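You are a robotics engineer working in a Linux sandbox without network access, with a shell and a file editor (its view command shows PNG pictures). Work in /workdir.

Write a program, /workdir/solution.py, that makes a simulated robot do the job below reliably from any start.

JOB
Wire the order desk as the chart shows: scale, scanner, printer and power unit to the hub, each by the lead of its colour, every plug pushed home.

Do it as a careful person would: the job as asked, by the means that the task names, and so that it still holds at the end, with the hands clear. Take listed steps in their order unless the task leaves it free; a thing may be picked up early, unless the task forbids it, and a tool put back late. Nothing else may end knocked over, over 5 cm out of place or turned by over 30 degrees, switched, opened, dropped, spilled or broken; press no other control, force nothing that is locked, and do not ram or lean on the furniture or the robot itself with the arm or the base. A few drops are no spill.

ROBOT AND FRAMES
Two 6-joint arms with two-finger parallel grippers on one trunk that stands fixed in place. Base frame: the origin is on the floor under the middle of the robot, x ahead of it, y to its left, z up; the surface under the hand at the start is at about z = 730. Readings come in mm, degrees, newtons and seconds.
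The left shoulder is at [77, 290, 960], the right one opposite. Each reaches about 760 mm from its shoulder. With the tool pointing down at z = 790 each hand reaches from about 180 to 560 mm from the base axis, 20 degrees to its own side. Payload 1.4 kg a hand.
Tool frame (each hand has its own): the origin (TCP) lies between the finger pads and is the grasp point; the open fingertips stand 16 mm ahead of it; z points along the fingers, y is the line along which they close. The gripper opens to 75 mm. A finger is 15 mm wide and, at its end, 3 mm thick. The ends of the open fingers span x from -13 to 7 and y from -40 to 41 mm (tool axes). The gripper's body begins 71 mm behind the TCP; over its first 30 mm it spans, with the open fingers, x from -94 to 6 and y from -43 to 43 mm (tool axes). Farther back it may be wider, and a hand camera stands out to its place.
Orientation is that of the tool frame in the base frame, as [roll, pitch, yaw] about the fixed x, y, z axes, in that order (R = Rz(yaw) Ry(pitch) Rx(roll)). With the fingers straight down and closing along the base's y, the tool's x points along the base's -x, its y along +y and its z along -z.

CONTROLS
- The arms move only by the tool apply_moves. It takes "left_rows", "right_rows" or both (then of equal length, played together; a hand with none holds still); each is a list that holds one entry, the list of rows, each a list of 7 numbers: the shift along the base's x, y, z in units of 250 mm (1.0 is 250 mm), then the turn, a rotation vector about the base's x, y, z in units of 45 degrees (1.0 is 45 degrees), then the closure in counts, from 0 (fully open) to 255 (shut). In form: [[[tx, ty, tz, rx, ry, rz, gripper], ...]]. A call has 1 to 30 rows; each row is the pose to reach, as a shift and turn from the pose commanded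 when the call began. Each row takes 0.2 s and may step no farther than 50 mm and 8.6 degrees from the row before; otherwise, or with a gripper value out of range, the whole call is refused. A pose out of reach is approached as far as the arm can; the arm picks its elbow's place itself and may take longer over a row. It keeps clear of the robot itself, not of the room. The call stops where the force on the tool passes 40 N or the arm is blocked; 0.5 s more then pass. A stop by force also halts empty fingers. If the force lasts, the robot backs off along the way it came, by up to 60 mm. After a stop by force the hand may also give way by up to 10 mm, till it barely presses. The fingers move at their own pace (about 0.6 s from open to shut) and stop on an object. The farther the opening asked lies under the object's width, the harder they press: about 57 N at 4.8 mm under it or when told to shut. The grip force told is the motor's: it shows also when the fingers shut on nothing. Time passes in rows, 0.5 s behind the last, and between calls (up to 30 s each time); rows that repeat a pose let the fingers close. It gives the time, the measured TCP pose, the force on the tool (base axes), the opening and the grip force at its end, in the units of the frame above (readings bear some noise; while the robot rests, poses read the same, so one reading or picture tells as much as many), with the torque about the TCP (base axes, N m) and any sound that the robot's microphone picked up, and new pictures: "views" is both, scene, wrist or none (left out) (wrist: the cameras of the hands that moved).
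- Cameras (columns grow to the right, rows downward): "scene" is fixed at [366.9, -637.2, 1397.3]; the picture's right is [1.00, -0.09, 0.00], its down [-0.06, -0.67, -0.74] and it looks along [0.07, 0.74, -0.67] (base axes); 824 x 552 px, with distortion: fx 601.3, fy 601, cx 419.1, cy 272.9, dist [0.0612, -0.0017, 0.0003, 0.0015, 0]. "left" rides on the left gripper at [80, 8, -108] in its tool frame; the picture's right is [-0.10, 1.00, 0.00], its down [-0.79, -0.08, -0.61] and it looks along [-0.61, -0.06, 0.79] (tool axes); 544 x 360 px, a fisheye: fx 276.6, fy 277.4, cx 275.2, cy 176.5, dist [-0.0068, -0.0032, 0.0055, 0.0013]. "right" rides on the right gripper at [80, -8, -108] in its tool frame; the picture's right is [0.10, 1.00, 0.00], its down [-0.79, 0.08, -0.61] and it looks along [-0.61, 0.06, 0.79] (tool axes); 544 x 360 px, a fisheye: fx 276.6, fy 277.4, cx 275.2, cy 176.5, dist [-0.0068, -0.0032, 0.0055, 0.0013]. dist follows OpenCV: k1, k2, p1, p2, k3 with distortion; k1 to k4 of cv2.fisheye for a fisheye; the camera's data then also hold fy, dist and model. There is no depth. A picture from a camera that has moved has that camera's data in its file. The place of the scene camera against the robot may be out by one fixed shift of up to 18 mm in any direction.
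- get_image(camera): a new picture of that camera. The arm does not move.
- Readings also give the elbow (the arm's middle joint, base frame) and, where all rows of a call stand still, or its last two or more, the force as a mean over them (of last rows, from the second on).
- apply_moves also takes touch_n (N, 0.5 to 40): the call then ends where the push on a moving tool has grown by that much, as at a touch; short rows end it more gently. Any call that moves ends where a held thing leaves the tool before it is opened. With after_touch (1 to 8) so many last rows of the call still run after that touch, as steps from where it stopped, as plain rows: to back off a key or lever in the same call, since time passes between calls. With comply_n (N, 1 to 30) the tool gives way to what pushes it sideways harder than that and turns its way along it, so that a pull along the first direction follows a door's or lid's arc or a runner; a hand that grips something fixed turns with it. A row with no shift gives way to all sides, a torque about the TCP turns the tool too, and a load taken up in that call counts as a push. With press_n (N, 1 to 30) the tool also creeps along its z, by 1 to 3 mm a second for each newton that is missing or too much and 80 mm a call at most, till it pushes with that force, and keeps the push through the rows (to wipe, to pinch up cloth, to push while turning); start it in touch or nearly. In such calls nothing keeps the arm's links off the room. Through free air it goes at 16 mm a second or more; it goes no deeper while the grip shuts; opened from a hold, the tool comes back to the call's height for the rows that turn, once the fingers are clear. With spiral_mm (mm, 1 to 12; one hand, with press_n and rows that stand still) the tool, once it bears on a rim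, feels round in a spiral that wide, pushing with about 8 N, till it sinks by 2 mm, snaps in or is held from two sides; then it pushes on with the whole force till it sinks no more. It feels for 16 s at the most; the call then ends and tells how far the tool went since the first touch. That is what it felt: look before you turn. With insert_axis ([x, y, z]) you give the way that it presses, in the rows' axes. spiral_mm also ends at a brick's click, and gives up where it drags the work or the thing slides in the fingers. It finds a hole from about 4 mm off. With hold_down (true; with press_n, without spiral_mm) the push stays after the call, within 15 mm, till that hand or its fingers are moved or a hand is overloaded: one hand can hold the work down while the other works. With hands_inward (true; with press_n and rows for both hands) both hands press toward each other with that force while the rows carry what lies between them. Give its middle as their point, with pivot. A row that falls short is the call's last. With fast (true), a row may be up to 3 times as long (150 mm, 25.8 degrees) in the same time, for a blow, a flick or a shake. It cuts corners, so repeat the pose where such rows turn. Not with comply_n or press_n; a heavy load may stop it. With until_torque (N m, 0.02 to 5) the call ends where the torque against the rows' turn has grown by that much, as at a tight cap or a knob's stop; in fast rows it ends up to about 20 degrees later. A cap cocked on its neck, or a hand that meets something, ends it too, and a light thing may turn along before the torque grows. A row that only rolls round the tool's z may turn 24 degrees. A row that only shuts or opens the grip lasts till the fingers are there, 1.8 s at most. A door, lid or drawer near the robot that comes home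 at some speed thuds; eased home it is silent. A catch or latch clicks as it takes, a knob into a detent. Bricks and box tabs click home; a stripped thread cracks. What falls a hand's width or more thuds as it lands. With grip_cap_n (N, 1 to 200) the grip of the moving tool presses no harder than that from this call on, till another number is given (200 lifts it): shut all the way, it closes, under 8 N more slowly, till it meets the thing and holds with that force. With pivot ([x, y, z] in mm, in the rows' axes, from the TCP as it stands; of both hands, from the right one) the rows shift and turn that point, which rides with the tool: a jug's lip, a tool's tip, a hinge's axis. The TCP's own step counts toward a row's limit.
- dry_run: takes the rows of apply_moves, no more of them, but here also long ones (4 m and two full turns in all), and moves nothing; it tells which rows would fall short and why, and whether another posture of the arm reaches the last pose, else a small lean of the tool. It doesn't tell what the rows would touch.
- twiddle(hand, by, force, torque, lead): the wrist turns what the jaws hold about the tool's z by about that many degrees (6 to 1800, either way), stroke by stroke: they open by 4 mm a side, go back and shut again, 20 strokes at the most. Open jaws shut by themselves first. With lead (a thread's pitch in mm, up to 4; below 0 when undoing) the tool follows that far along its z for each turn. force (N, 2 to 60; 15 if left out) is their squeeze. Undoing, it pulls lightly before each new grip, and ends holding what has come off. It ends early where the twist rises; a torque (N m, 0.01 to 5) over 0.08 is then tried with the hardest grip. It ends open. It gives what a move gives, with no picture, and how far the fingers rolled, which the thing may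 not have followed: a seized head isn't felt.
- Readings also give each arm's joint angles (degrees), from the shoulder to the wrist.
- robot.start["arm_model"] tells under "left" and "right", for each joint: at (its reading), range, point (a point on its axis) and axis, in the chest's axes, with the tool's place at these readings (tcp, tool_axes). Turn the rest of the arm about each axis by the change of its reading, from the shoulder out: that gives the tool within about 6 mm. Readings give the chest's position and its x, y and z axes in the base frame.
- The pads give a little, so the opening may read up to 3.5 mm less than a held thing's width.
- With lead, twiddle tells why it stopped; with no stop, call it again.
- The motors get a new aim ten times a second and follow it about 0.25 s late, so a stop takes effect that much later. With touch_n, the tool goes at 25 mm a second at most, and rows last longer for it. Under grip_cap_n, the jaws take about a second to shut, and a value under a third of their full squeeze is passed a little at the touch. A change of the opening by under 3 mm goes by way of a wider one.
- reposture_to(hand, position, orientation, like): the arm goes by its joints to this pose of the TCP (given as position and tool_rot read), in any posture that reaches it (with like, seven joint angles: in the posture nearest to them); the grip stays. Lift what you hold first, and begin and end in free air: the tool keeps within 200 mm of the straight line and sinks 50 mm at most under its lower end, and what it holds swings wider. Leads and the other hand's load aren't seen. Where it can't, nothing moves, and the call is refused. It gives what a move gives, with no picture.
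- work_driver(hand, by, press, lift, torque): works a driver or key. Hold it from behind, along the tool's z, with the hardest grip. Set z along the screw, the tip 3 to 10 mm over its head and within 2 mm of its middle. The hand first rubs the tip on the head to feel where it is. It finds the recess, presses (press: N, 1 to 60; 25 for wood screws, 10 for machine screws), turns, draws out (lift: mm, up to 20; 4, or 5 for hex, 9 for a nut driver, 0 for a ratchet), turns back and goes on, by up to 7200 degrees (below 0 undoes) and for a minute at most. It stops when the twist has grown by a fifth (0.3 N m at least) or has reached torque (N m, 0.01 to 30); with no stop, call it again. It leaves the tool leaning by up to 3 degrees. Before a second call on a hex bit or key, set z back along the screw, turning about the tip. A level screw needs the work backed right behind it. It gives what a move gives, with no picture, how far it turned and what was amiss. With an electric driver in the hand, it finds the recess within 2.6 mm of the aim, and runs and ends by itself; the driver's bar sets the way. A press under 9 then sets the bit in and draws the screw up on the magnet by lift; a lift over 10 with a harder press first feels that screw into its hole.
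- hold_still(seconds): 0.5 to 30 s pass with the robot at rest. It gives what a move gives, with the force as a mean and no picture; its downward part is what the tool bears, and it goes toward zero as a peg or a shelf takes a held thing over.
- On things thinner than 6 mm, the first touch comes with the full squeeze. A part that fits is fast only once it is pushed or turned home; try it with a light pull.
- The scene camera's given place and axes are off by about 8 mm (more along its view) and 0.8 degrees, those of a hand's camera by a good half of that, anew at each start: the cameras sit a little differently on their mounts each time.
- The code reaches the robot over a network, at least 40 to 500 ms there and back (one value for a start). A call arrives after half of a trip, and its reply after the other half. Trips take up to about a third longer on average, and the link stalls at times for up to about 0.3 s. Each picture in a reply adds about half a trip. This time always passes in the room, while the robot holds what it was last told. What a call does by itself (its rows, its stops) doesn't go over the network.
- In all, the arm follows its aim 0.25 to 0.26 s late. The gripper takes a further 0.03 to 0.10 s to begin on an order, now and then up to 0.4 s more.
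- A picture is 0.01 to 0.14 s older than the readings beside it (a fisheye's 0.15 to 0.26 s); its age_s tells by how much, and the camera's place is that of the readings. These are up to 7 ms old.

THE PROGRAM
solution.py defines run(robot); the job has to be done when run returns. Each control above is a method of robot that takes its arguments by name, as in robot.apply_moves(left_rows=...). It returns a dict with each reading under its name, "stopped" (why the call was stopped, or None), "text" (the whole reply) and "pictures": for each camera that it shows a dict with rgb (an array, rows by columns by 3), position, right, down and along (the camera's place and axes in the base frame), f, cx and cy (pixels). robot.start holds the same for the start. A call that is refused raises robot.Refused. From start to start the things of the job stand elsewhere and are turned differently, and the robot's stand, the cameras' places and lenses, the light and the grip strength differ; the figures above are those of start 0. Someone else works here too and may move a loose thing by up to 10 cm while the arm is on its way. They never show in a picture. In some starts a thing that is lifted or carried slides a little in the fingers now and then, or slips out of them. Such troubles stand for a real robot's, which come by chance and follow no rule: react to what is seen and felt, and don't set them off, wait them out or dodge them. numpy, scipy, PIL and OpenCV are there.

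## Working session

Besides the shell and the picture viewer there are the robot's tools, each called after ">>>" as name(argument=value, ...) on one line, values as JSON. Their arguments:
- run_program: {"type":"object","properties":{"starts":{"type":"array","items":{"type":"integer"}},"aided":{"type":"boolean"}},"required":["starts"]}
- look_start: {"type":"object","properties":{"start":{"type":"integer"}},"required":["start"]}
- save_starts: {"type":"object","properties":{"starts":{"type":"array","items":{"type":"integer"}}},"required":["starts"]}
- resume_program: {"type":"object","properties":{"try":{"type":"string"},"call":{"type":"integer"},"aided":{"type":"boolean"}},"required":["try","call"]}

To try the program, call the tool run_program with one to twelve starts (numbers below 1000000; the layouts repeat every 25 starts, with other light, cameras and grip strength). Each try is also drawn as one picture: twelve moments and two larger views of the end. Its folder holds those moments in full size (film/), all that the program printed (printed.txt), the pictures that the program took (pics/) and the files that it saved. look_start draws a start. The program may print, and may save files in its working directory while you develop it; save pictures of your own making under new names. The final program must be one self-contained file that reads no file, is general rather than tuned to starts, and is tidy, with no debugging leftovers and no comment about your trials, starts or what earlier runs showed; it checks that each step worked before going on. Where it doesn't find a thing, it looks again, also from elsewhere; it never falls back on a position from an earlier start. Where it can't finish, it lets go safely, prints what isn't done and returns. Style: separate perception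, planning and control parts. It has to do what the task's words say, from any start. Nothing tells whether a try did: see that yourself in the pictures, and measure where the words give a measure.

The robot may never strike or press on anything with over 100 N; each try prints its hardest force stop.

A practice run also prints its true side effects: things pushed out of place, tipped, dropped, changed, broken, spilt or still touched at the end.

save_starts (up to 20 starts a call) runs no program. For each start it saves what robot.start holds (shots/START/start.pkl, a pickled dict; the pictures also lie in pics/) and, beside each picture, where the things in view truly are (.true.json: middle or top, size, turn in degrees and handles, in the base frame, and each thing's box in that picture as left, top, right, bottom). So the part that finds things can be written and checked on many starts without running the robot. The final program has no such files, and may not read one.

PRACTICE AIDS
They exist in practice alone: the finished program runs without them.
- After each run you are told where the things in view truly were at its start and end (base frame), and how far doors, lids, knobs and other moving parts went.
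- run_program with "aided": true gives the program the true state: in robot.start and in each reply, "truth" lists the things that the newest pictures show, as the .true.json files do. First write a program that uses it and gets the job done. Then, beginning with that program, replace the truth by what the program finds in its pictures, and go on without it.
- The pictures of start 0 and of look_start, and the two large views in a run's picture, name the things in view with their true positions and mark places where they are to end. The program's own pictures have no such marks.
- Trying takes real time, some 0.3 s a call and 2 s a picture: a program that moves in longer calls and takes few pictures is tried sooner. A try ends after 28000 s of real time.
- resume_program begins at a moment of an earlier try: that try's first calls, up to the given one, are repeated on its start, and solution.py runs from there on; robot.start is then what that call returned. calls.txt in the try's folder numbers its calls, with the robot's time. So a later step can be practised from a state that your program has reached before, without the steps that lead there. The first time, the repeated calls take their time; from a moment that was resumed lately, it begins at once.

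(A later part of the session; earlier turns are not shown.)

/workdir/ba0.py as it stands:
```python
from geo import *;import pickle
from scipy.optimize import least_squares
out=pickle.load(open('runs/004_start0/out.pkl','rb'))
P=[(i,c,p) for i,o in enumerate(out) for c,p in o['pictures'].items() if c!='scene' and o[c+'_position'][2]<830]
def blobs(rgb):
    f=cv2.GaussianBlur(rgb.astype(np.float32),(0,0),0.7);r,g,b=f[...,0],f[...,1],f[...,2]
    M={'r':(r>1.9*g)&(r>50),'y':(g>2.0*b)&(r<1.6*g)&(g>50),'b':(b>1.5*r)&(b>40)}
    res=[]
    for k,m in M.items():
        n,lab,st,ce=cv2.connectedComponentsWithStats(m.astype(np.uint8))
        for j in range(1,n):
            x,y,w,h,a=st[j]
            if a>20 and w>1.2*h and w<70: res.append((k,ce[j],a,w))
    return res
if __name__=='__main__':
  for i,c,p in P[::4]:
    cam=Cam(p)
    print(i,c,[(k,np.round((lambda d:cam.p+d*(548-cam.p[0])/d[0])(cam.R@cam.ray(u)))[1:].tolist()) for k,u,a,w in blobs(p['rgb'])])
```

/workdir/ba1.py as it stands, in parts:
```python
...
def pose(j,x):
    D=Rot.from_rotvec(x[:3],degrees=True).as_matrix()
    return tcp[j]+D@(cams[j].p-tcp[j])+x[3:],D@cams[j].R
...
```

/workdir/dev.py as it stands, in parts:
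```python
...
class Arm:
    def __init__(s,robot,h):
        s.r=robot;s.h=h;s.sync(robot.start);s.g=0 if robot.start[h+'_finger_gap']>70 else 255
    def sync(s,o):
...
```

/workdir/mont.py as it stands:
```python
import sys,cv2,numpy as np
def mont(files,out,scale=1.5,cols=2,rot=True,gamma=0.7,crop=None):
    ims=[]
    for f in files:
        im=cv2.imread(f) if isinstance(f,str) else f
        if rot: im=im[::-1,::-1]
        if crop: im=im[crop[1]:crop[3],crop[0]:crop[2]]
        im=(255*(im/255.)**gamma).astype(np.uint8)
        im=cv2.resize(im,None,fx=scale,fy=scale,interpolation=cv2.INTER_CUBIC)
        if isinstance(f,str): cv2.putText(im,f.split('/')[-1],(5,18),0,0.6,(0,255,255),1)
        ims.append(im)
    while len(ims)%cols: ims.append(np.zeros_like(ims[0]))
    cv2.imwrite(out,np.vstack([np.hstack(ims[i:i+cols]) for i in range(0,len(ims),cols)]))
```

>>> run_program(starts=[2,7,15], aided=true)

```text
start 2: the program ran to its end; ended at 54 s after 31 calls; force stops 0; side effects: none; picture: runs/005_start2/film.png
truly, at the start (base frame, mm): red lead middle [310.0, -3.0, 733.0]; red plug middle [404.0, -24.0, 736.0], turned -125.0 degrees; red plug middle [361.0, -82.0, 735.0], turned -125.0 degrees; yellow lead middle [275.0, 203.0, 732.0]; yellow plug middle [396.0, 254.0, 734.0], turned -109.0 degrees; yellow plug middle [338.0, 87.0, 735.0], turned -109.0 degrees; blue lead middle [253.0, -359.0, 732.0]; blue plug middle [363.0, -434.0, 736.0], turned -83.0 degrees; blue plug middle [341.0, -259.0, 736.0], turned -83.0 degrees; white lead middle [285.0, -198.0, 733.0]; white plug middle [377.0, -216.0, 736.0], turned -78.0 degrees; white plug middle [363.0, -146.0, 736.0], turned -78.0 degrees; slip printer middle [545.0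, -360.0, 794.0], turned -91.0 degrees; postal scale middle [591.0, 190.0, 768.0], turned -89.0 degrees
truly, at the end (base frame, mm): red lead middle [310.0, -3.0, 733.0]; red plug middle [404.0, -24.0, 736.0], turned -125.0 degrees; red plug middle [361.0, -82.0, 735.0], turned -125.0 degrees; yellow lead middle [275.0, 203.0, 732.0]; yellow plug middle [396.0, 254.0, 734.0], turned -109.0 degrees; yellow plug middle [338.0, 87.0, 735.0], turned -109.0 degrees; blue lead middle [253.0, -359.0, 732.0]; blue plug middle [363.0, -434.0, 736.0], turned -83.0 degrees; blue plug middle [341.0, -259.0, 736.0], turned -83.0 degrees; white lead middle [285.0, -198.0, 733.0]; white plug middle [377.0, -216.0, 736.0], turned -78.0 degrees; white plug middle [363.0, -146.0, 736.0], turned -78.0 degrees; slip printer middle [545.0, -360.0, 794.0], turned -91.0 degrees; postal scale middle [591.0, 190.0, 768.0], turned -89.0 degrees; wiring chart middle [796.0, -176.0, 868.0], turned -89.0 degrees
89.6] -> [391.4, -218.0, 791.9] [178.2, 46.1, -177.6] F [1.0, -0.8, 1.2] gap 75.0 0.1 None
right cmd [ 377.9 -186.8  786.6] -> [378.4, -187.1, 788.5] [-175.8, 43.1, -179.1] F [-1.5, -0.7, 0.8] gap 75.0 0.0 None
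right cmd [ 387.6 -156.4  819.1] -> [386.3, -156.6, 815.6] [176.6, 40.5, -177.8] F [-0.5, -0.7, -0.8] gap 75.0 0.0 None
right cmd [ 392.2 -125.9  805.4] -> [392.7, -125.8, 805.3] [177.0, 39.7, -174.0] F [-1.0, -0.9, 0.5] gap 75.0 0.1 None
right cmd [386.1 -95.5 816.5] -> [387.1, -94.5, 817.6] [-177.1, 46.1, 172.8] F [-1.1, -1.2, 0.5] gap 75.0 0.0 None
right cmd [407.1 -65.  819.2] -> [405.7, -65.0, 818.8] [-179.0, 46.8, -170.9] F [-0.7, -1.1, 0.8] gap 75.0 0.0 None
right cmd [ 295. -185.  900.] -> [295.0, -183.6, 899.0] [-179.8, 19.9, -179.8] F [-0.4, -1.0, -0.1] gap 75.0 0.1 None
right cmd [ 300 -300  950] -> [300.6, -300.5, 948.9] [-179.9, 10.2, -179.9] F [-1.1, -0.6, -0.6] gap 75.0 0.0 None
left cmd [295. 190. 860.] -> [293.9, 188.6, 861.9] [-179.9, 30.3, 180.0] F [0.2, 0.0, 0.6] gap 75.0 0.0 None
left cmd [415.4 230.  785.3] -> [412.4, 230.0, 784.5] [176.9, 45.5, -176.3] F [-1.5, -0.1, 1.1] gap 75.0 0.1 None
left cmd [415.1 202.1 793.6] -> [414.6, 203.5, 792.7] [175.5, 46.5, -176.7] F [0.3, -0.2, -0.3] gap 75.0 0.1 None
left cmd [419.7 174.2 804.3] -> [418.1, 175.4, 803.3] [179.2, 43.3, -170.5] F [-0.2, 0.0, -0.1] gap 75.0 0.1 None
left cmd [424.1 146.2 811.9] -> [425.0, 147.5, 813.3] [176.5, 46.7, -169.7] F [0.9, -0.1, 0.3] gap 75.0 0.0 None
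left cmd [386.9 118.3 794.8] -> [389.3, 117.1, 797.5] [177.2, 42.5, -173.3] F [-0.5, -0.1, 0.0] gap 75.0 0.0 None
left cmd [407.8  90.4 818. ] -> [405.8, 91.2, 815.0] [-178.7, 42.4, 171.7] F [-0.6, 0.5, -0.9] gap 75.0 0.0 None
left cmd [385.8  62.5 792.1] -> [385.7, 64.5, 792.4] [-177.6, 40.3, 177.3] F [-0.6, 1.1, 0.3] gap 75.0 0.1 None
left cmd [395.3  34.6 789.2] -> [394.0, 35.9, 789.7] [178.3, 43.2, -176.6] F [-0.4, 0.8, -0.1] gap 75.0 0.1 None
left cmd [387.1   6.7 802.2] -> [387.2, 6.6, 802.9] [177.1, 45.0, -171.1] F [-0.8, 1.1, -0.2] gap 75.0 0.1 None
left cmd [398.  -21.2 806.7] -> [397.4, -21.2, 803.9] [-177.7, 47.9, 172.4] F [-0.3, -0.4, -0.6] gap 75.0 0.1 None
left cmd [401.  -49.2 787.9] -> [400.7, -47.8, 788.9] [178.5, 46.3, 174.1] F [-0.9, 1.5, 0.6] gap 75.0 0.0 None
left cmd [405.5 -77.1 800. ] -> [405.3, -76.5, 800.8] [-178.9, 45.5, 178.4] F [-1.2, 3.3, 0.9] gap 75.0 0.0 None
left cmd [ 389.5 -105.   818.6] -> [390.2, -105.5, 820.5] [-178.8, 43.1, -174.3] F [0.7, -0.8, 0.0] gap 75.0 0.1 None

start 7: the program ran to its end; ended at 50 s after 31 calls; force stops 0; side effects: none; picture: runs/005_start7/film.png
truly, at the start (base frame, mm): red lead middle [325.0, 70.0, 733.0]; red plug middle [406.0, 119.0, 736.0], turned -81.0 degrees; red plug middle [416.0, 48.0, 735.0], turned -81.0 degrees; yellow lead middle [214.0, 81.0, 732.0]; yellow plug middle [288.0, 189.0, 734.0], turned -77.0 degrees; yellow plug middle [330.0, 18.0, 735.0], turned -77.0 degrees; blue lead middle [305.0, -373.0, 732.0]; blue plug middle [424.0, -433.0, 736.0], turned -75.0 degrees; blue plug middle [380.0, -263.0, 736.0], turned -75.0 degrees; white lead middle [332.0, -44.0, 733.0]; white plug middle [414.0, -89.0, 736.0], turned -96.0 degrees; white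 plug middle [422.0, -18.0, 736.0], turned -96.0 degrees; slip printer middle [568.0, -311.0, 794.0], turned -92.0 degrees; postal scale middle [563.0, 253.0, 768.0], turned -78.0 degrees
truly, at the end (base frame, mm): red lead middle [325.0, 70.0, 733.0]; red plug middle [406.0, 119.0, 736.0], turned -81.0 degrees; red plug middle [416.0, 48.0, 735.0], turned -81.0 degrees; yellow lead middle [214.0, 81.0, 732.0]; yellow plug middle [288.0, 189.0, 734.0], turned -77.0 degrees; yellow plug middle [330.0, 18.0, 735.0], turned -77.0 degrees; blue lead middle [305.0, -373.0, 732.0]; blue plug middle [424.0, -433.0, 736.0], turned -75.0 degrees; blue plug middle [380.0, -263.0, 736.0], turned -75.0 degrees; white lead middle [332.0, -44.0, 733.0]; white plug middle [414.0, -89.0, 736.0], turned -96.0 degrees; white plug middle [422.0, -18.0, 736.0], turned -96.0 degrees; slip printer middle [568.0, -311.0, 794.0], turned -92.0 degrees; postal scale middle [563.0, 253.0, 768.0], turned -78.0 degrees; wiring chart middle [805.0, -98.0, 868.0], turned -90.0 degrees
9.9 -164.5  789.6] -> [410.2, -163.4, 791.4] [178.5, 45.9, -177.3] F [0.0, -0.1, -0.2] gap 75.1 0.0 None
right cmd [ 395.9 -133.4  786.6] -> [395.9, -134.2, 787.2] [-175.9, 42.8, -179.4] F [-1.6, -1.5, 0.5] gap 75.1 0.1 None
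right cmd [ 405.6 -102.3  819.1] -> [404.2, -103.1, 816.0] [176.8, 40.4, -177.9] F [-1.2, -0.5, -2.6] gap 75.1 0.0 None
right cmd [410.2 -71.2 805.4] -> [410.9, -73.5, 806.7] [176.6, 39.6, -174.5] F [-0.9, -1.4, 0.2] gap 75.1 0.0 None
right cmd [404.1 -40.1 816.5] -> [404.3, -40.8, 817.7] [-177.4, 46.3, 172.8] F [-0.2, -1.9, -0.1] gap 75.1 0.1 None
right cmd [425.1  -9.  819.2] -> [424.6, -7.9, 821.9] [-179.6, 47.2, -171.6] F [-0.7, -0.6, -0.2] gap 75.1 0.0 None
right cmd [ 313. -129.  900.] -> [314.4, -129.1, 899.0] [-179.7, 20.1, -179.8] F [-0.6, 0.6, -0.1] gap 75.1 0.0 None
right cmd [ 300 -300  950] -> [299.4, -299.6, 948.5] [-179.7, 10.1, 179.9] F [-0.3, 0.6, -1.4] gap 75.1 0.1 None
left cmd [313. 253. 860.] -> [313.9, 253.0, 862.6] [180.0, 30.1, 179.9] F [0.3, 0.8, 0.8] gap 75.1 0.1 None
left cmd [433.4 293.  785.3] -> [431.3, 291.7, 785.4] [176.9, 45.5, -176.5] F [-1.5, -0.6, 0.3] gap 75.1 0.1 None
left cmd [433.1 264.5 793.6] -> [431.2, 265.2, 791.1] [175.6, 46.2, -176.6] F [0.1, 0.2, -1.1] gap 75.1 0.2 None
left cmd [437.7 236.  804.3] -> [435.7, 237.8, 801.8] [179.1, 42.8, -170.7] F [1.0, 1.1, -1.6] gap 75.1 0.0 None
left cmd [442.1 207.5 811.9] -> [442.0, 206.8, 813.7] [176.5, 46.7, -169.9] F [-1.1, -0.4, 0.7] gap 75.1 0.1 None
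left cmd [404.9 179.  794.8] -> [407.0, 179.4, 796.1] [176.6, 42.1, -173.4] F [0.9, -0.4, 0.5] gap 75.1 0.0 None
left cmd [425.8 150.5 818. ] -> [422.4, 151.4, 814.1] [-178.2, 42.4, 172.4] F [0.0, -0.4, -0.8] gap 75.1 0.0 None
left cmd [403.8 122.  792.1] -> [402.5, 122.8, 792.4] [-177.6, 40.4, 177.3] F [-0.7, 0.9, 0.1] gap 75.1 0.1 None
left cmd [413.3  93.5 789.2] -> [413.0, 94.7, 789.9] [177.8, 43.2, -176.9] F [-0.6, 1.8, 0.9] gap 75.1 0.1 None
left cmd [405.1  65.  802.2] -> [405.1, 65.9, 803.4] [177.4, 45.0, -170.9] F [-0.2, 1.5, -0.1] gap 75.1 0.2 None
left cmd [416.   36.5 806.7] -> [415.3, 36.4, 804.9] [-178.0, 47.9, 172.4] F [1.1, -1.1, -0.1] gap 75.1 0.0 None
left cmd [419.    8.  787.9] -> [418.5, 8.9, 788.7] [178.7, 46.4, 174.5] F [-0.7, 0.6, -0.3] gap 75.1 0.1 None
left cmd [423.5 -20.5 800. ] -> [423.1, -20.6, 801.4] [-178.9, 45.5, 178.4] F [-1.4, 2.0, -1.3] gap 75.1 0.1 None
left cmd [407.5 -49.  818.6] -> [407.5, -48.5, 819.6] [-179.2, 42.7, -174.7] F [0.0, 0.3, 0.9] gap 75.1 0.0 None

start 15: the program ran to its end; ended at 55 s after 31 calls; force stops 0; side effects: none; picture: runs/005_start15/film.png
truly, at the start (base frame, mm): red lead middle [370.0, 97.0, 733.0]; red plug middle [470.0, 94.0, 736.0], turned -120.0 degrees; red plug middle [432.0, 33.0, 735.0], turned -120.0 degrees; yellow lead middle [304.0, 258.0, 732.0]; yellow plug middle [423.0, 313.0, 734.0], turned -107.0 degrees; yellow plug middle [372.0, 145.0, 735.0], turned -107.0 degrees; blue lead middle [339.0, -200.0, 732.0]; blue plug middle [399.0, -319.0, 736.0], turned -112.0 degrees; blue plug middle [465.0, -155.0, 736.0], turned -112.0 degrees; white lead middle [370.0, -40.0, 733.0]; white plug middle [438.0, -105.0, 736.0], turned -111.0 degrees; white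 plug middle [464.0, -38.0, 736.0], turned -111.0 degrees; slip printer middle [618.0, -260.0, 794.0], turned -93.0 degrees; postal scale middle [607.0, 272.0, 768.0], turned -90.0 degrees
truly, at the end (base frame, mm): red lead middle [370.0, 97.0, 733.0]; red plug middle [470.0, 94.0, 736.0], turned -120.0 degrees; red plug middle [432.0, 33.0, 735.0], turned -120.0 degrees; yellow lead middle [304.0, 258.0, 732.0]; yellow plug middle [423.0, 313.0, 734.0], turned -107.0 degrees; yellow plug middle [372.0, 145.0, 735.0], turned -107.0 degrees; blue lead middle [339.0, -200.0, 732.0]; blue plug middle [399.0, -319.0, 736.0], turned -112.0 degrees; blue plug middle [465.0, -155.0, 736.0], turned -112.0 degrees; white lead middle [370.0, -40.0, 733.0]; white plug middle [438.0, -105.0, 736.0], turned -111.0 degrees; white plug middle [464.0, -38.0, 736.0], turned -111.0 degrees; slip printer middle [618.0, -260.0, 794.0], turned -93.0 degrees; postal scale middle [607.0, 272.0, 768.0], turned -90.0 degrees; wiring chart middle [853.0, 47.0, 868.0], turned -93.0 degrees
None
right cmd [ 453.9 -122.2  789.6] -> [454.7, -123.2, 791.7] [178.4, 45.7, -177.7] F [0.6, -0.8, 1.4] gap 75.1 0.0 None
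right cmd [439.9 -92.5 786.6] -> [440.7, -93.2, 788.8] [-175.9, 42.6, -179.0] F [-0.8, 0.1, -1.0] gap 75.1 0.1 None
right cmd [449.6 -62.9 819.1] -> [447.9, -64.4, 816.4] [176.7, 40.5, -178.0] F [0.1, 0.7, -1.7] gap 75.1 0.0 None
right cmd [454.2 -33.3 805.4] -> [455.1, -36.2, 806.7] [176.7, 39.9, -174.4] F [-0.6, -0.8, 0.6] gap 75.1 0.1 None
right cmd [448.1  -3.6 816.5] -> [450.0, -3.8, 818.0] [-177.4, 46.2, 172.5] F [1.4, 0.7, 0.0] gap 75.1 0.0 None
right cmd [469.1  26.  819.2] -> [468.8, 24.7, 821.7] [-179.6, 47.0, -171.6] F [0.0, -0.9, 0.6] gap 75.1 0.1 None
right cmd [357. -94. 900.] -> [357.7, -92.2, 900.1] [-179.6, 20.3, -179.6] F [1.3, 0.9, 0.7] gap 75.1 0.1 None
right cmd [ 300 -300  950] -> [299.8, -301.5, 947.0] [-179.7, 9.7, 179.7] F [0.3, -0.5, -1.2] gap 75.1 0.1 None
left cmd [357. 272. 860.] -> [356.7, 272.7, 864.4] [-179.5, 30.4, 180.0] F [-0.1, 0.1, 0.8] gap 75.1 0.0 None
left cmd [477.4 312.  785.3] -> [474.6, 311.9, 786.9] [177.3, 45.3, -176.1] F [-1.5, -0.1, 0.7] gap 75.1 0.0 None
left cmd [477.1 284.8 793.6] -> [476.4, 285.3, 791.4] [175.7, 46.0, -176.6] F [-0.9, 0.4, -1.0] gap 75.1 0.0 None
left cmd [481.7 257.7 804.3] -> [480.9, 259.5, 802.1] [179.0, 42.8, -170.7] F [-0.4, 0.4, -0.2] gap 75.1 0.1 None
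left cmd [486.1 230.5 811.9] -> [486.3, 231.8, 812.7] [176.5, 46.4, -170.1] F [-1.4, 0.7, -0.2] gap 75.1 0.2 None
left cmd [463.9 203.3 794.8] -> [467.9, 205.6, 797.5] [176.6, 42.2, -173.6] F [-0.6, 0.7, 0.6] gap 75.1 0.0 None
left cmd [469.8 176.2 818. ] -> [468.3, 177.0, 814.1] [-178.3, 42.4, 172.1] F [0.4, 0.0, -0.6] gap 75.1 0.1 None
left cmd [447.8 149.  792.1] -> [449.9, 148.8, 796.0] [-177.6, 40.7, 177.1] F [-0.2, 0.0, -0.8] gap 75.1 0.0 None
left cmd [457.3 121.8 789.2] -> [457.5, 123.0, 791.4] [178.3, 43.1, -176.5] F [-1.2, 0.1, 0.2] gap 75.1 0.0 None
left cmd [449.1  94.7 802.2] -> [449.2, 95.8, 804.0] [177.2, 45.2, -171.3] F [-0.6, 0.5, 0.2] gap 75.1 0.1 None
left cmd [460.   67.5 806.7] -> [459.3, 67.5, 804.9] [-177.4, 47.8, 173.0] F [-0.4, -1.6, -0.7] gap 75.1 0.0 None
left cmd [463.   40.3 787.9] -> [462.6, 41.5, 789.4] [178.3, 46.2, 174.1] F [-1.8, 0.4, 0.2] gap 75.1 0.0 None
left cmd [467.5  13.2 800. ] -> [468.0, 14.8, 800.1] [-179.6, 45.3, 177.8] F [-1.4, 1.4, -1.0] gap 75.1 0.0 None
left cmd [451.5 -14.  818.6] -> [451.4, -14.1, 818.6] [-179.4, 43.0, -174.7] F [-1.1, 1.4, 0.3] gap 75.1 0.2 None
```

```bash
mkdir -p /workdir/src; cd /workdir; cat > src/a_head.py <<'EOF'
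"""Wires the order desk: four leads, eight plugs, each pushed home in the socket of its colour.

The arms' readings are off by degrees, so every fine measure is taken from a hand camera: the print
on the devices' fronts tells where the camera is, and a plug's outline tells where the plug is.
Units are mm and degrees. The file has four parts: models, perception, planning and control.
"""
import base64
import zlib
from dataclasses import dataclass, field

import cv2
import numpy as np
from scipy import ndimage
from scipy.spatial.transform import Rotation


# ======================================================================================
# Geometry
# ======================================================================================

def turn(vector):
    """Rotation matrix of a rotation vector in degrees."""
    return cv2.Rodrigues(np.radians(np.asarray(vector, float)))[0]


def turn_vector(matrix):
    return Rotation.from_matrix(matrix).as_rotvec(degrees=True)


def heading(yaw, pitch=0.0, roll=0.0):
    """Axes of a thing whose x points along yaw, raised by pitch."""
    return turn([0, 0, yaw]) @ turn([0, -pitch, 0]) @ turn([roll, 0, 0])


def yaw_of(vector):
    return float(np.degrees(np.arctan2(vector[1], vector[0])))


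def wrap(angle):
    return (angle + 180.0) % 360.0 - 180.0


def unit(vector):
    return vector / (np.linalg.norm(vector, axis=-1, keepdims=True) + 1e-12)


class Pose:
    """A rigid frame: its axes R (columns) and its origin p."""

    def __init__(self, R=None, p=(0.0, 0.0, 0.0)):
        self.R = np.eye(3) if R is None else np.asarray(R, float)
        self.p = np.asarray(p, float)

    def __matmul__(self, other):
        return Pose(self.R @ other.R, self.R @ other.p + self.p)

    @property
    def inv(self):
        return Pose(self.R.T, -self.R.T @ self.p)

    def out(self, points):
        """Points of this frame, in the outer one."""
        return np.asarray(points, float) @ self.R.T + self.p

    def into(self, points):
        return (np.asarray(points, float) - self.p) @ self.R

    def shifted(self, by):
        return Pose(self.R, self.p + by)

    def nudged(self, step, about=None):
        """Turned by step[:3] about a point (the origin if none), then shifted by step[3:]."""
        about = self.p if about is None else about
        R = turn(step[:3])
        return Pose(R @ self.R, about + R @ (self.p - about) + step[3:])

    def step_to(self, other):
        return np.r_[turn_vector(other.R @ self.R.T), other.p - self.p]
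EOF
cat > src/c_view.py <<'EOF'


# ======================================================================================
# Perception: cameras
# ======================================================================================

class Lens:
    """Fisheye projection of a hand camera, with the ray of every pixel."""

    def __init__(self, picture):
        self.f = np.array([picture["f"], picture["fy"]])
        self.c = np.array([picture["cx"], picture["cy"]])
        self.k = np.asarray(picture["dist"], float)
        self.height, self.width = picture["rgb"].shape[:2]
        grid = np.stack(np.meshgrid(np.arange(self.width), np.arange(self.height)), -1)
        self.rays = self.ray(grid)
        self.usable = np.linalg.norm(grid - self.c, axis=-1) < 0.535 * self.width

    def _stretch(self, angle):
        a = angle * angle
        return 1 + a * (self.k[0] + a * (self.k[1] + a * (self.k[2] + a * self.k[3])))

    def pixel(self, points):
        radius = np.hypot(points[..., 0], points[..., 1]) + 1e-9
        angle = np.minimum(np.arctan2(radius, points[..., 2]), 1.7)
        return points[..., :2] * (angle * self._stretch(angle) / radius)[..., None] * self.f + self.c

    def ray(self, pixels):
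        flat = (np.asarray(pixels, float) - self.c) / self.f
        radius = np.linalg.norm(flat, axis=-1) + 1e-9
        angle = radius
        for _ in range(5):
            angle = radius / self._stretch(angle)
        return np.concatenate([flat * (np.sin(angle) / radius)[..., None], np.cos(angle)[..., None]], -1)

    def holds(self, pixels, margin=0.0):
        return ((pixels[..., 0] >= margin) & (pixels[..., 0] <= self.width - 1 - margin)
                & (pixels[..., 1] >= margin) & (pixels[..., 1] <= self.height - 1 - margin)
                & (np.linalg.norm(pixels - self.c, axis=-1) < 0.535 * self.width - margin))


def read_tool(reply, side):
    R = Rotation.from_euler("xyz", reply[side + "_tool_rot"], degrees=True).as_matrix()
    return Pose(R, reply[side + "_position"])


def read_camera(picture):
    axes = np.array([picture["right"], picture["down"], picture["along"]], float).T
    return Pose(Rotation.from_matrix(axes).as_matrix(), picture["position"])


class View:
    """One picture of a hand camera. `camera` is the best estimate of where it truly was."""

    def __init__(self, lens, picture, tool, gap):
        self.lens = lens
        self.rgb = picture["rgb"].astype(np.float32)
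        self.read = read_camera(picture)
        self.camera = self.read
        self.tool = tool
        self.gap = gap
        self.located = False
        self.spread = None
        self.matches = {}
        self.hidden = np.zeros(self.rgb.shape[:2], bool)
        self.bright = self.rgb.max(2)
        self.dark = 255.0 - self.rgb.min(2)

    def pixel(self, points):
        return self.lens.pixel(self.camera.into(points))

    def on_level(self, pixels, z):
        rays = self.lens.ray(pixels) @ self.camera.R.T
        return self.camera.p + rays * ((z - self.camera.p[2]) / np.minimum(rays[..., 2], -1e-3))[..., None]


def sample(image, pixels, outside=0.0):
    """Bilinear values of an image at an array of pixels."""
    grid = np.ascontiguousarray(pixels, np.float32)
    grid = grid.reshape(-1, grid.shape[-2], 2)
    values = cv2.remap(image, grid, None, cv2.INTER_LINEAR, borderValue=outside)
    return values.reshape(pixels.shape[:-1] + image.shape[2:])
EOF
cat > src/d_fronts.py <<'EOF'


# ======================================================================================
# Perception: the devices' fronts, and the camera's place from them
# ======================================================================================

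def front_pose(place):
    """Frame of a front at (x, y, yaw): x into the device, y to the left, z up from the desk."""
    return Pose(heading(place[2]), [place[0], place[1], DESK_Z])


def on_front(spots):
    """(left, up) on a front as points of its frame."""
    spots = np.asarray(spots, float)
    return np.concatenate([np.zeros(spots.shape[:-1] + (1,)), spots], -1)


def draw_front(view, front, pose, margin):
    """The front's print as the camera would see it, in a window of the picture: (ink, corner)."""
    outline = view.pixel(pose.out(on_front(front.outline)))
    low = np.maximum(np.floor(outline.min(0)) - margin, 0).astype(int)
    high = np.minimum(np.ceil(outline.max(0)) + margin, [view.lens.width, view.lens.height]).astype(int)
    eye = pose.inv @ view.camera
    if np.any(high - low < 8) or eye.p[0] > -20:
        return None, low
    rays = view.lens.rays[low[1]:high[1], low[0]:high[0]] @ eye.R.T
    spots = eye.p[1:] + rays[..., 1:] * (-eye.p[0] / np.maximum(rays[..., 0], 1e-3))[..., None]
    sight = np.array([0.0, np.clip(eye.p[1], front.right, front.left), SOCKET_HEIGHT]) - eye.p
    reach = np.linalg.norm(sight)
    slant = np.sqrt(1 - np.minimum((sight[1:] / reach) ** 2, 0.95))
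    blur = 0.5 * reach / view.lens.f[0] / slant / PRINT_GRAIN
    ink = cv2.GaussianBlur(front.ink, (0, 0), blur[0], sigmaY=blur[1])
    drawn = sample(ink, (np.array([front.left, front.top]) - spots) / PRINT_GRAIN - 0.5)
    return cv2.GaussianBlur(drawn, (0, 0), 0.7), low


def likeness_maps(view, front, pose, reach):
    """For each patch of the print in sight: its spot, its expected pixel, its correlation by shift."""
    drawn, corner = draw_front(view, front, pose, 8)
    if drawn is None:
        return []
    seen = view.dark if front.pale else view.bright
    seen = cv2.copyMakeBorder(seen, reach, reach, reach, reach, cv2.BORDER_REPLICATE)
    middles, halves = front.patches[:, :2], front.patches[:, 2:]
    corners = middles[:, None] + halves[:, None] * np.array([[-1, -1], [-1, 1], [1, 1], [1, -1]])
    corners = view.pixel(pose.out(on_front(corners)))
    expected = view.pixel(pose.out(on_front(middles)))
    sizes = np.maximum(np.round(0.5 * (np.abs(corners - expected[:, None]).max(1)
                                       + np.abs(corners - expected[:, None]).mean(1))), 4).astype(int)
    across = np.linalg.norm(corners[:, 0] - corners[:, 3], axis=1) / (2 * halves[:, 0])
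    maps = []
    for spot, pixel, half, scale in zip(middles, expected, sizes, across):
        low, high = np.round(pixel).astype(int) - half, np.round(pixel).astype(int) + half + 1
        if scale < 0.4 or not view.lens.holds(pixel, half.max() + 1) or np.any(low < corner):
            continue
        patch = drawn[low[1] - corner[1]:high[1] - corner[1], low[0] - corner[0]:high[0] - corner[0]]
        if patch.shape != tuple((high - low)[::-1]) or patch.std() < 0.02:
            continue
        if view.hidden[low[1]:high[1], low[0]:high[0]].mean() > (0.03 if reach < 6 else 0.8):
            continue
        window = seen[low[1]:high[1] + 2 * reach, low[0]:high[0] + 2 * reach]
        maps.append((spot, pixel, cv2.matchTemplate(window, patch, cv2.TM_CCOEFF_NORMED)))
    return maps


def fine_peak(likeness, row, column):
    """Sub-pixel offset of a correlation peak and the square root of its weight, or None."""
    if not (0 < row < len(likeness) - 1 and 0 < column < len(likeness) - 1):
        return None
    n = likeness[row - 1:row + 2, column - 1:column + 2].astype(float)
    if n[1, 1] < n.max():
        return None
    slope = np.array([n[1, 2] - n[1, 0], n[2, 1] - n[0, 1]]) / 2
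    mixed = (n[0, 2] + n[2, 0] - n[0, 0] - n[2, 2]) / 4
    bend = np.array([[2 * n[1, 1] - n[1, 0] - n[1, 2], mixed], [mixed, 2 * n[1, 1] - n[0, 1] - n[2, 1]]])
    sharpness, axes = np.linalg.eigh(bend)
    sharpness = np.maximum(sharpness, 1e-4)
    offset = axes @ np.clip(axes.T @ slope / sharpness, -0.8, 0.8)
    noise = np.sqrt(0.15 ** 2 + 0.05 * (1.01 - n[1, 1]) / sharpness)
    return offset, axes.T / noise[:, None]


def match_front(view, front, pose, reach):
    """Patches of the print found within `reach` pixels of their place: (spots, pixels, weights)."""
    maps = likeness_maps(view, front, pose, reach)
    if not maps:
        return None
    slack, middle = reach, np.array([reach, reach])
    if reach >= 6:
        slack = 4
        votes = sum(np.maximum(ndimage.maximum_filter(m, 5) - 0.5, 0) ** 2 for _, _, m in maps)
        middle = np.array(np.unravel_index(np.argmax(cv2.GaussianBlur(votes, (0, 0), 1.0)), votes.shape))
    low = np.maximum(middle - slack, 0)
    found = []
    for spot, pixel, likeness in maps:
        near = likeness[low[0]:middle[0] + slack + 1, low[1]:middle[1] + slack + 1]
        row, column = low + np.unravel_index(np.argmax(near), near.shape)
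        peak = fine_peak(likeness, row, column) if likeness[row, column] > 0.72 else None
        if peak is not None:
            found.append((spot, pixel + peak[0] + [column - reach, row - reach], peak[1]))
    if len(found) < (4 if reach >= 6 else 2):
        return None
    return tuple(np.array(column) for column in zip(*found))


def least_squares(residuals, start, information, mean, rounds=6, scale=2.0):
    """Gauss-Newton with a Gaussian prior and Cauchy weights on groups of residuals (rows)."""
    x = np.array(start, float)
    for _ in range(rounds):
        r = residuals(x)
        weight = 1 / np.sqrt(1 + (r ** 2).sum(1, keepdims=True) / scale ** 2)
        J = np.stack([((residuals(x + 0.01 * e) - r) * weight).ravel() / 0.01 for e in np.eye(len(x))], 1)
        total = J.T @ J + information
        step = np.linalg.solve(total, information @ (mean - x) - J.T @ (r * weight).ravel())
        x += step
        if np.abs(step).max() < 0.01:
            break
    return x, np.linalg.inv(total)
EOF
cat > boot.py <<'EOF'
# bootstrap grey templates from the first averaged views
exec(open('ba2.py').read().split('ims=[]')[0])
import pickle
SOCK={'hub':(426+0.5,200),'scanner':(999-840,202),'power':(1351-1160,196),'printer':(138,580-380),'scale':(1339-640,589-380)}
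EXT={'hub':(96,-96),'scanner':(31,-31),'power':(26,-26),'printer':(24,-96),'scale':(148,-24)}
T={}
M=cv2.imread('v/a.png')[...,::-1].astype(np.float32)
off={'hub':(0,0),'scanner':(840,0),'power':(1160,0),'printer':(0,380),'scale':(640,380)}
SOCK['hub']=(419,200)
for n in SOCK:
    l,r=EXT[n];u=l-(np.arange((l-r)*4)+.5)/4;v=68-(np.arange(66*4)+.5)/4
    U,V=np.meshgrid(u,v);x=off[n][0]+SOCK[n][0]-4*U;y=off[n][1]+SOCK[n][1]-4*(V-40)
    im=cv2.remap(M,x.astype(np.float32),y.astype(np.float32),cv2.INTER_LINEAR)
    g=255-im.min(2) if n in('printer','scale') else im.max(2)
    bg=cv2.GaussianBlur(cv2.morphologyEx(g,cv2.MORPH_OPEN,np.ones((45,45),np.uint8)),(0,0),3)
    T[n]=np.clip((g-bg)/80,0,1).astype(np.float32)
pickle.dump(T,open('T0.pkl','wb'))
cv2.imwrite('v/b.png',255*np.vstack([cv2.copyMakeBorder(t,0,4,0,768-t.shape[1],0) for t in T.values()]))
EOF
python3 ba2.py >/dev/null; python3 boot.py
```

```text
[ WARN:0@0.281] global loadsave.cpp:1063 imwrite_ Unsupported depth image for selected encoder is fallbacked to CV_8U.
```

View /workdir/v/b.png

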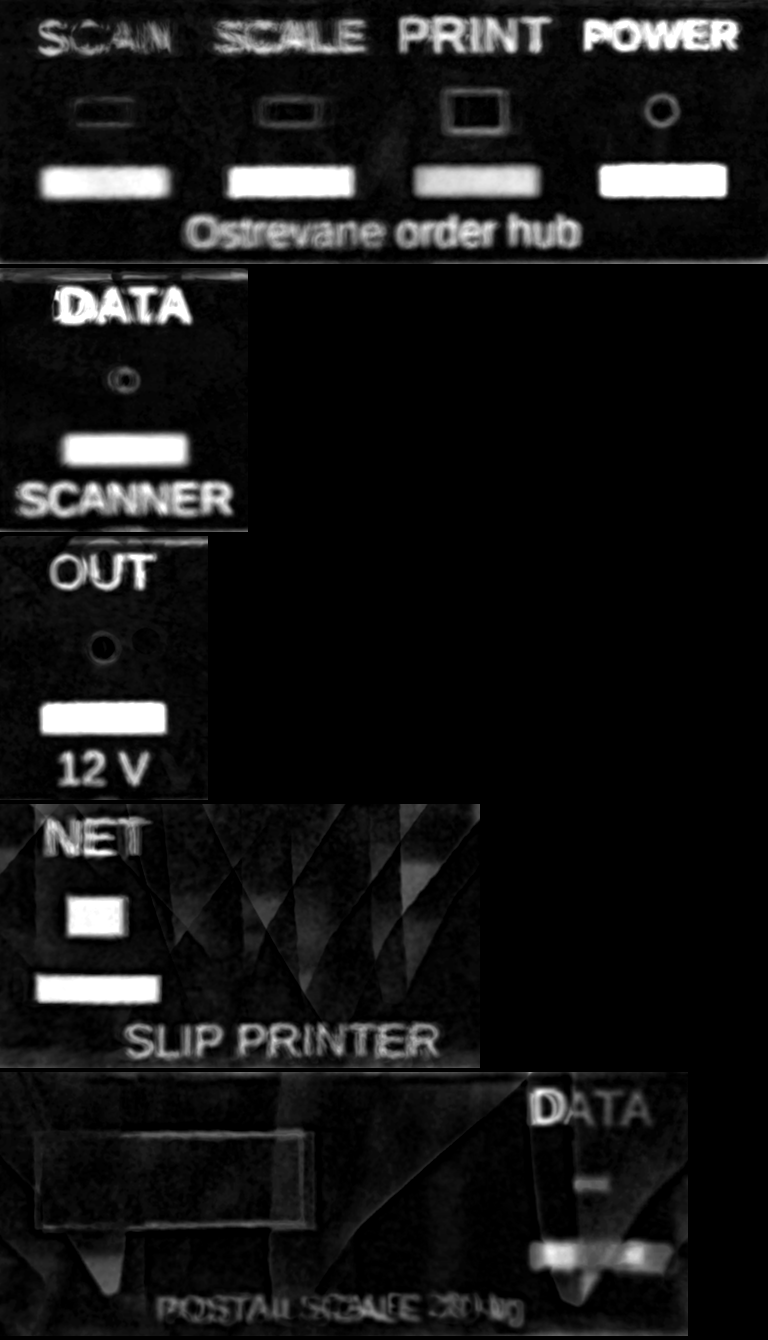

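```bash
cd /workdir; python3 - <<'EOF'
from mont import *;import pickle
out=pickle.load(open('runs/004_start0/out.pkl','rb'))
ims=[]
for i,c in [(62,'left'),(65,'left'),(28,'right'),(31,'right')]:
    o=out[i];print(i,o[c+'_finger_gap'])
    im=o['pictures'][c]['rgb'][...,::-1][130:360,50:500]
    im=cv2.resize((255*(im/255.)**.55).astype(np.uint8),None,fx=2,fy=2,interpolation=cv2.INTER_CUBIC)
    for x in range(50,500,50): cv2.line(im,((x-50)*2,0),((x-50)*2,8),(0,0,255));cv2.putText(im,str(x),((x-50)*2,20),0,.4,(0,0,255))
    for y in range(150,360,25): cv2.line(im,(0,(y-130)*2),(8,(y-130)*2),(0,0,255));cv2.putText(im,str(y),(10,(y-130)*2+4),0,.4,(0,0,255))
    ims.append(im)
cv2.imwrite('v/a.png',np.vstack([np.hstack(ims[:2]),np.hstack(ims[2:])]))
EOF
```

```text
62 75.1
65 28.1
28 75.1
31 28.1
```

View /workdir/v/a.png

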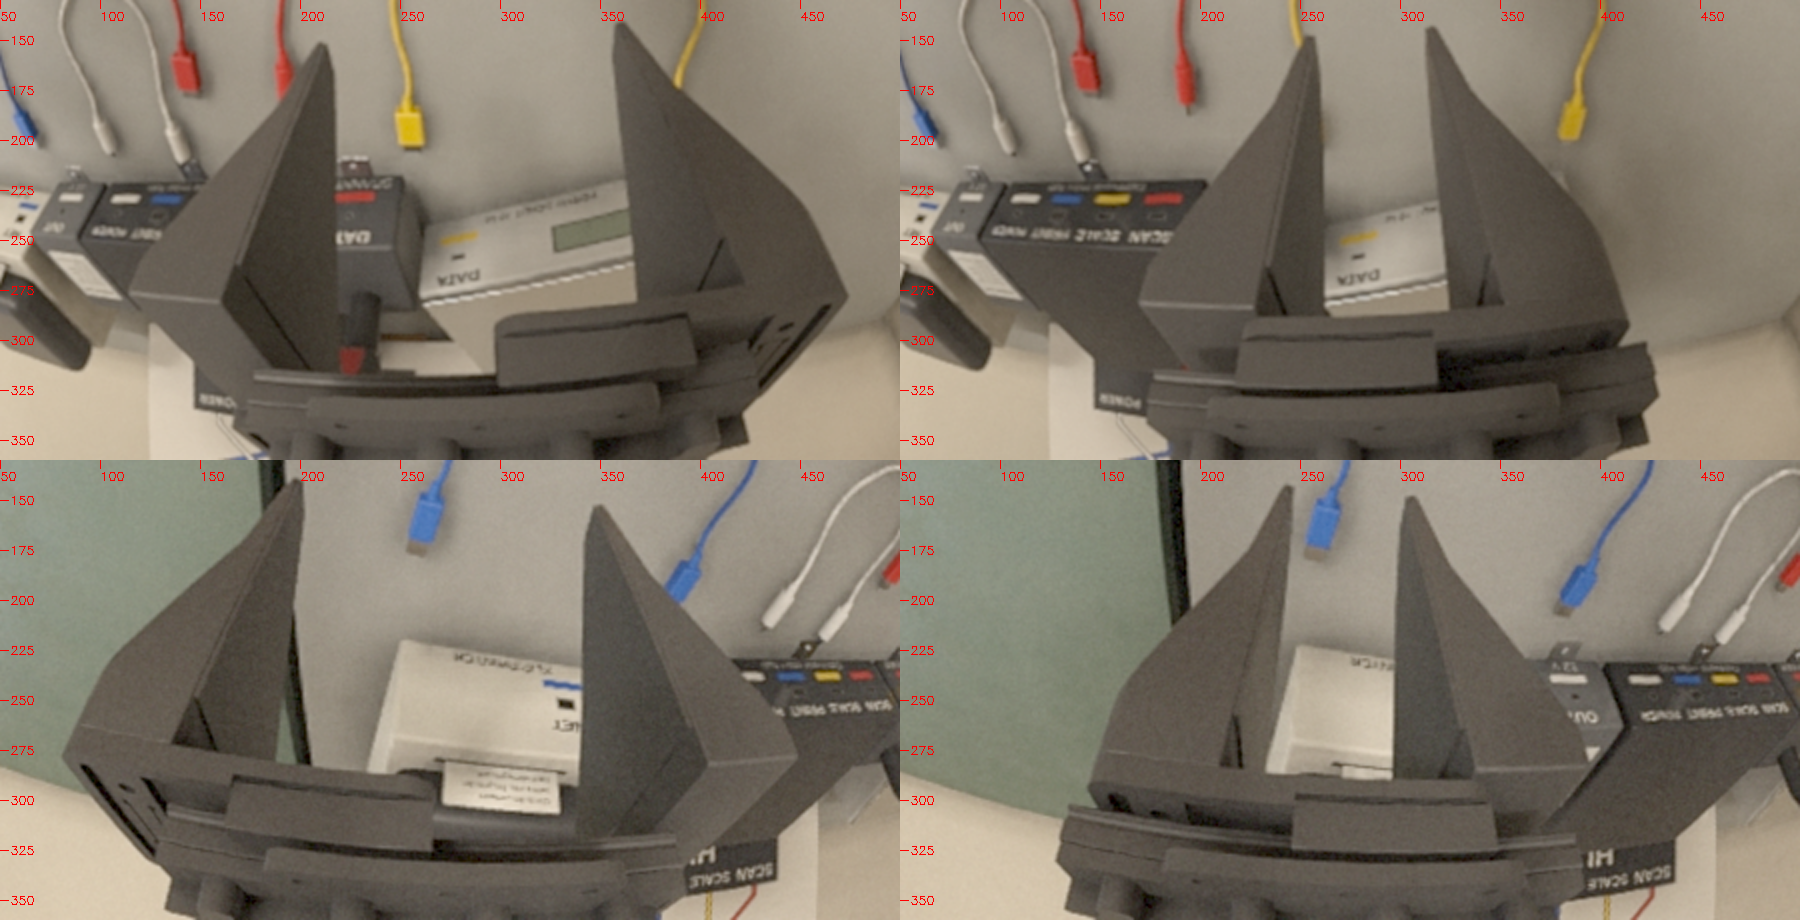

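```bash
cd /workdir; cat > lib.py <<'EOF'
import glob
_src=''.join(open(f).read() for f in sorted(glob.glob('/workdir/src/*.py')))
open('/tmp/all_src.py','w').write(_src)
exec(compile(_src,'/tmp/all_src.py','exec'))
import pickle
np.set_printoptions(precision=2,suppress=True,linewidth=200)
_L={}
def views_of(path,key=None):
    out=pickle.load(open(path,'rb'));V=[]
    for i,o in enumerate(out):
        for c,p in o['pictures'].items():
            if c=='scene': continue
            k=(p['f'],p['cx'],p['cy'],tuple(p['dist']))
            if k not in _L:_L[k]=Lens(p)
            v=View(_L[k],p,read_tool(o,c),o[c+'_finger_gap']);v.side=c;v.i=i;v.o=o;V.append(v)
    return V
EOF
python3 - <<'EOF'
from lib import *
V={v.i:v for v in views_of('runs/004_start0/out.pkl')}
print(len(_L) if '_L' in dir() else '')
a,b=V[62],V[65]
for v in (V[62],V[28]): m=v.tool.inv@v.read;print(m.p,m.R)
pts={'tipA':(-1,(211,151.5),(255.5,148.5)),'infA':(-1,(217,167.5),(259.5,165)),'kinkA':(-1,(189,184),(238.5,177.5)),'outA':(-1,(124,254),(177.5,257.5)),'baseA':(-1,(115,276.5),(170,281.5)),'inrA':(-1,(161,281),(227.5,284)),
'tipB':(1,(360.5,141.5),(316,143.5)),'infB':(1,(356.5,157.5),(313.5,160)),'kinkB':(1,(390,174),(336,177.5)),'outB':(1,(452.5,232.5),(397.5,242.5)),'baseB':(1,(474,278),(414,291))}
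for n,(s,u1,u2) in pts.items():
    A=np.zeros((3,3));B=np.zeros(3)
    for v,u in((a,u1),(b,u2)):
        m=v.tool.inv@v.read;d=m.R@v.lens.ray(u);o=m.p-[0,s*v.gap/2,0];Q=np.eye(3)-np.outer(d,d);A+=Q;B+=Q@o
    print(n,np.linalg.solve(A,B))
import pickle
for s in range(0,25,3):
    st=pickle.load(open(f'shots/{s}/start.pkl','rb'))
    for c in('left','right'):
        p=st['pictures'][c];m=read_tool(st,c).inv@read_camera(p);print(s,c,p['f'],p['fy'],p['cx'],p['cy'],p['dist'],m.p,m.R[:,2])
EOF
```

```text
[  79.1     7.22 -107.91] [[-0.1  -0.79 -0.61]
 [ 1.   -0.08 -0.06]
 [-0.   -0.61  0.79]]
[  79.93   -8.06 -107.43] [[ 0.1  -0.79 -0.61]
 [ 1.    0.08  0.06]
 [-0.   -0.61  0.79]]
tipA [ 6.62  4.47 11.02]
infA [-4.67  4.99 12.36]
kinkA [  6.56  -1.59 -13.37]
outA [  5.68 -20.03 -53.86]
baseA [  4.94 -20.81 -63.67]
inrA [  5.02  -0.71 -64.14]
tipB [ 5.11  7.19 12.52]
infB [-4.87  5.7  12.48]
kinkB [  8.92  11.39 -20.9 ]
outB [  3.63  28.69 -52.44]
baseB [  3.64  28.55 -72.63]
0 left 276.6 277.4 275.2 176.5 [-0.01 -0.    0.01  0.  ] [  79.35    7.31 -107.47] [-0.61 -0.06  0.79]
0 right 276.6 277.4 275.2 176.5 [-0.01 -0.    0.01  0.  ] [  79.73   -8.36 -107.15] [-0.61  0.06  0.79]
3 left 276.6 277.4 275.2 176.5 [-0.01 -0.    0.01  0.  ] [  80.1     7.26 -107.66] [-0.61 -0.06  0.79]
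3 right 276.6 277.4 275.2 176.5 [-0.01 -0.    0.01  0.  ] [  80.08   -7.68 -107.5 ] [-0.61  0.06  0.79]
6 left 276.6 277.4 275.2 176.5 [-0.01 -0.    0.01  0.  ] [  80.58    8.18 -107.72] [-0.61 -0.06  0.79]
6 right 276.6 277.4 275.2 176.5 [-0.01 -0.    0.01  0.  ] [  79.8    -7.64 -107.44] [-0.61  0.06  0.79]
9 left 276.6 277.4 275.2 176.5 [-0.01 -0.    0.01  0.  ] [  79.05    8.15 -107.48] [-0.61 -0.06  0.79]
9 right 276.6 277.4 275.2 176.5 [-0.01 -0.    0.01  0.  ] [  79.42   -8.1  -107.53] [-0.61  0.06  0.79]
12 left 276.6 277.4 275.2 176.5 [-0.01 -0.    0.01  0.  ] [  79.08    7.42 -107.85] [-0.61 -0.06  0.79]
12 right 276.6 277.4 275.2 176.5 [-0.01 -0.    0.01  0.  ] [  79.89   -7.98 -107.34] [-0.61  0.06  0.79]
15 left 276.6 277.4 275.2 176.5 [-0.01 -0.    0.01  0.  ] [  79.93    7.12 -107.7 ] [-0.61 -0.06  0.79]
15 right 276.6 277.4 275.2 176.5 [-0.01 -0.    0.01  0.  ] [  80.12   -7.95 -107.29] [-0.61  0.06  0.79]
18 left 276.6 277.4 275.2 176.5 [-0.01 -0.    0.01  0.  ] [  81.03    7.79 -107.47] [-0.61 -0.06  0.79]
18 right 276.6 277.4 275.2 176.5 [-0.01 -0.    0.01  0.  ] [  80.09   -7.33 -107.19] [-0.61  0.06  0.79]
21 left 276.6 277.4 275.2 176.5 [-0.01 -0.    0.01  0.  ] [  79.63    6.92 -107.7 ] [-0.61 -0.06  0.79]
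21 right 276.6 277.4 275.2 176.5 [-0.01 -0.    0.01  0.  ] [  80.1    -7.89 -107.49] [-0.61  0.06  0.79]
24 left 276.6 277.4 275.2 176.5 [-0.01 -0.    0.01  0.  ] [  80.41    7.   -107.54] [-0.61 -0.06  0.79]
24 right 276.6 277.4 275.2 176.5 [-0.01 -0.    0.01  0.  ] [  80.35   -8.11 -107.27] [-0.61  0.06  0.79]
```

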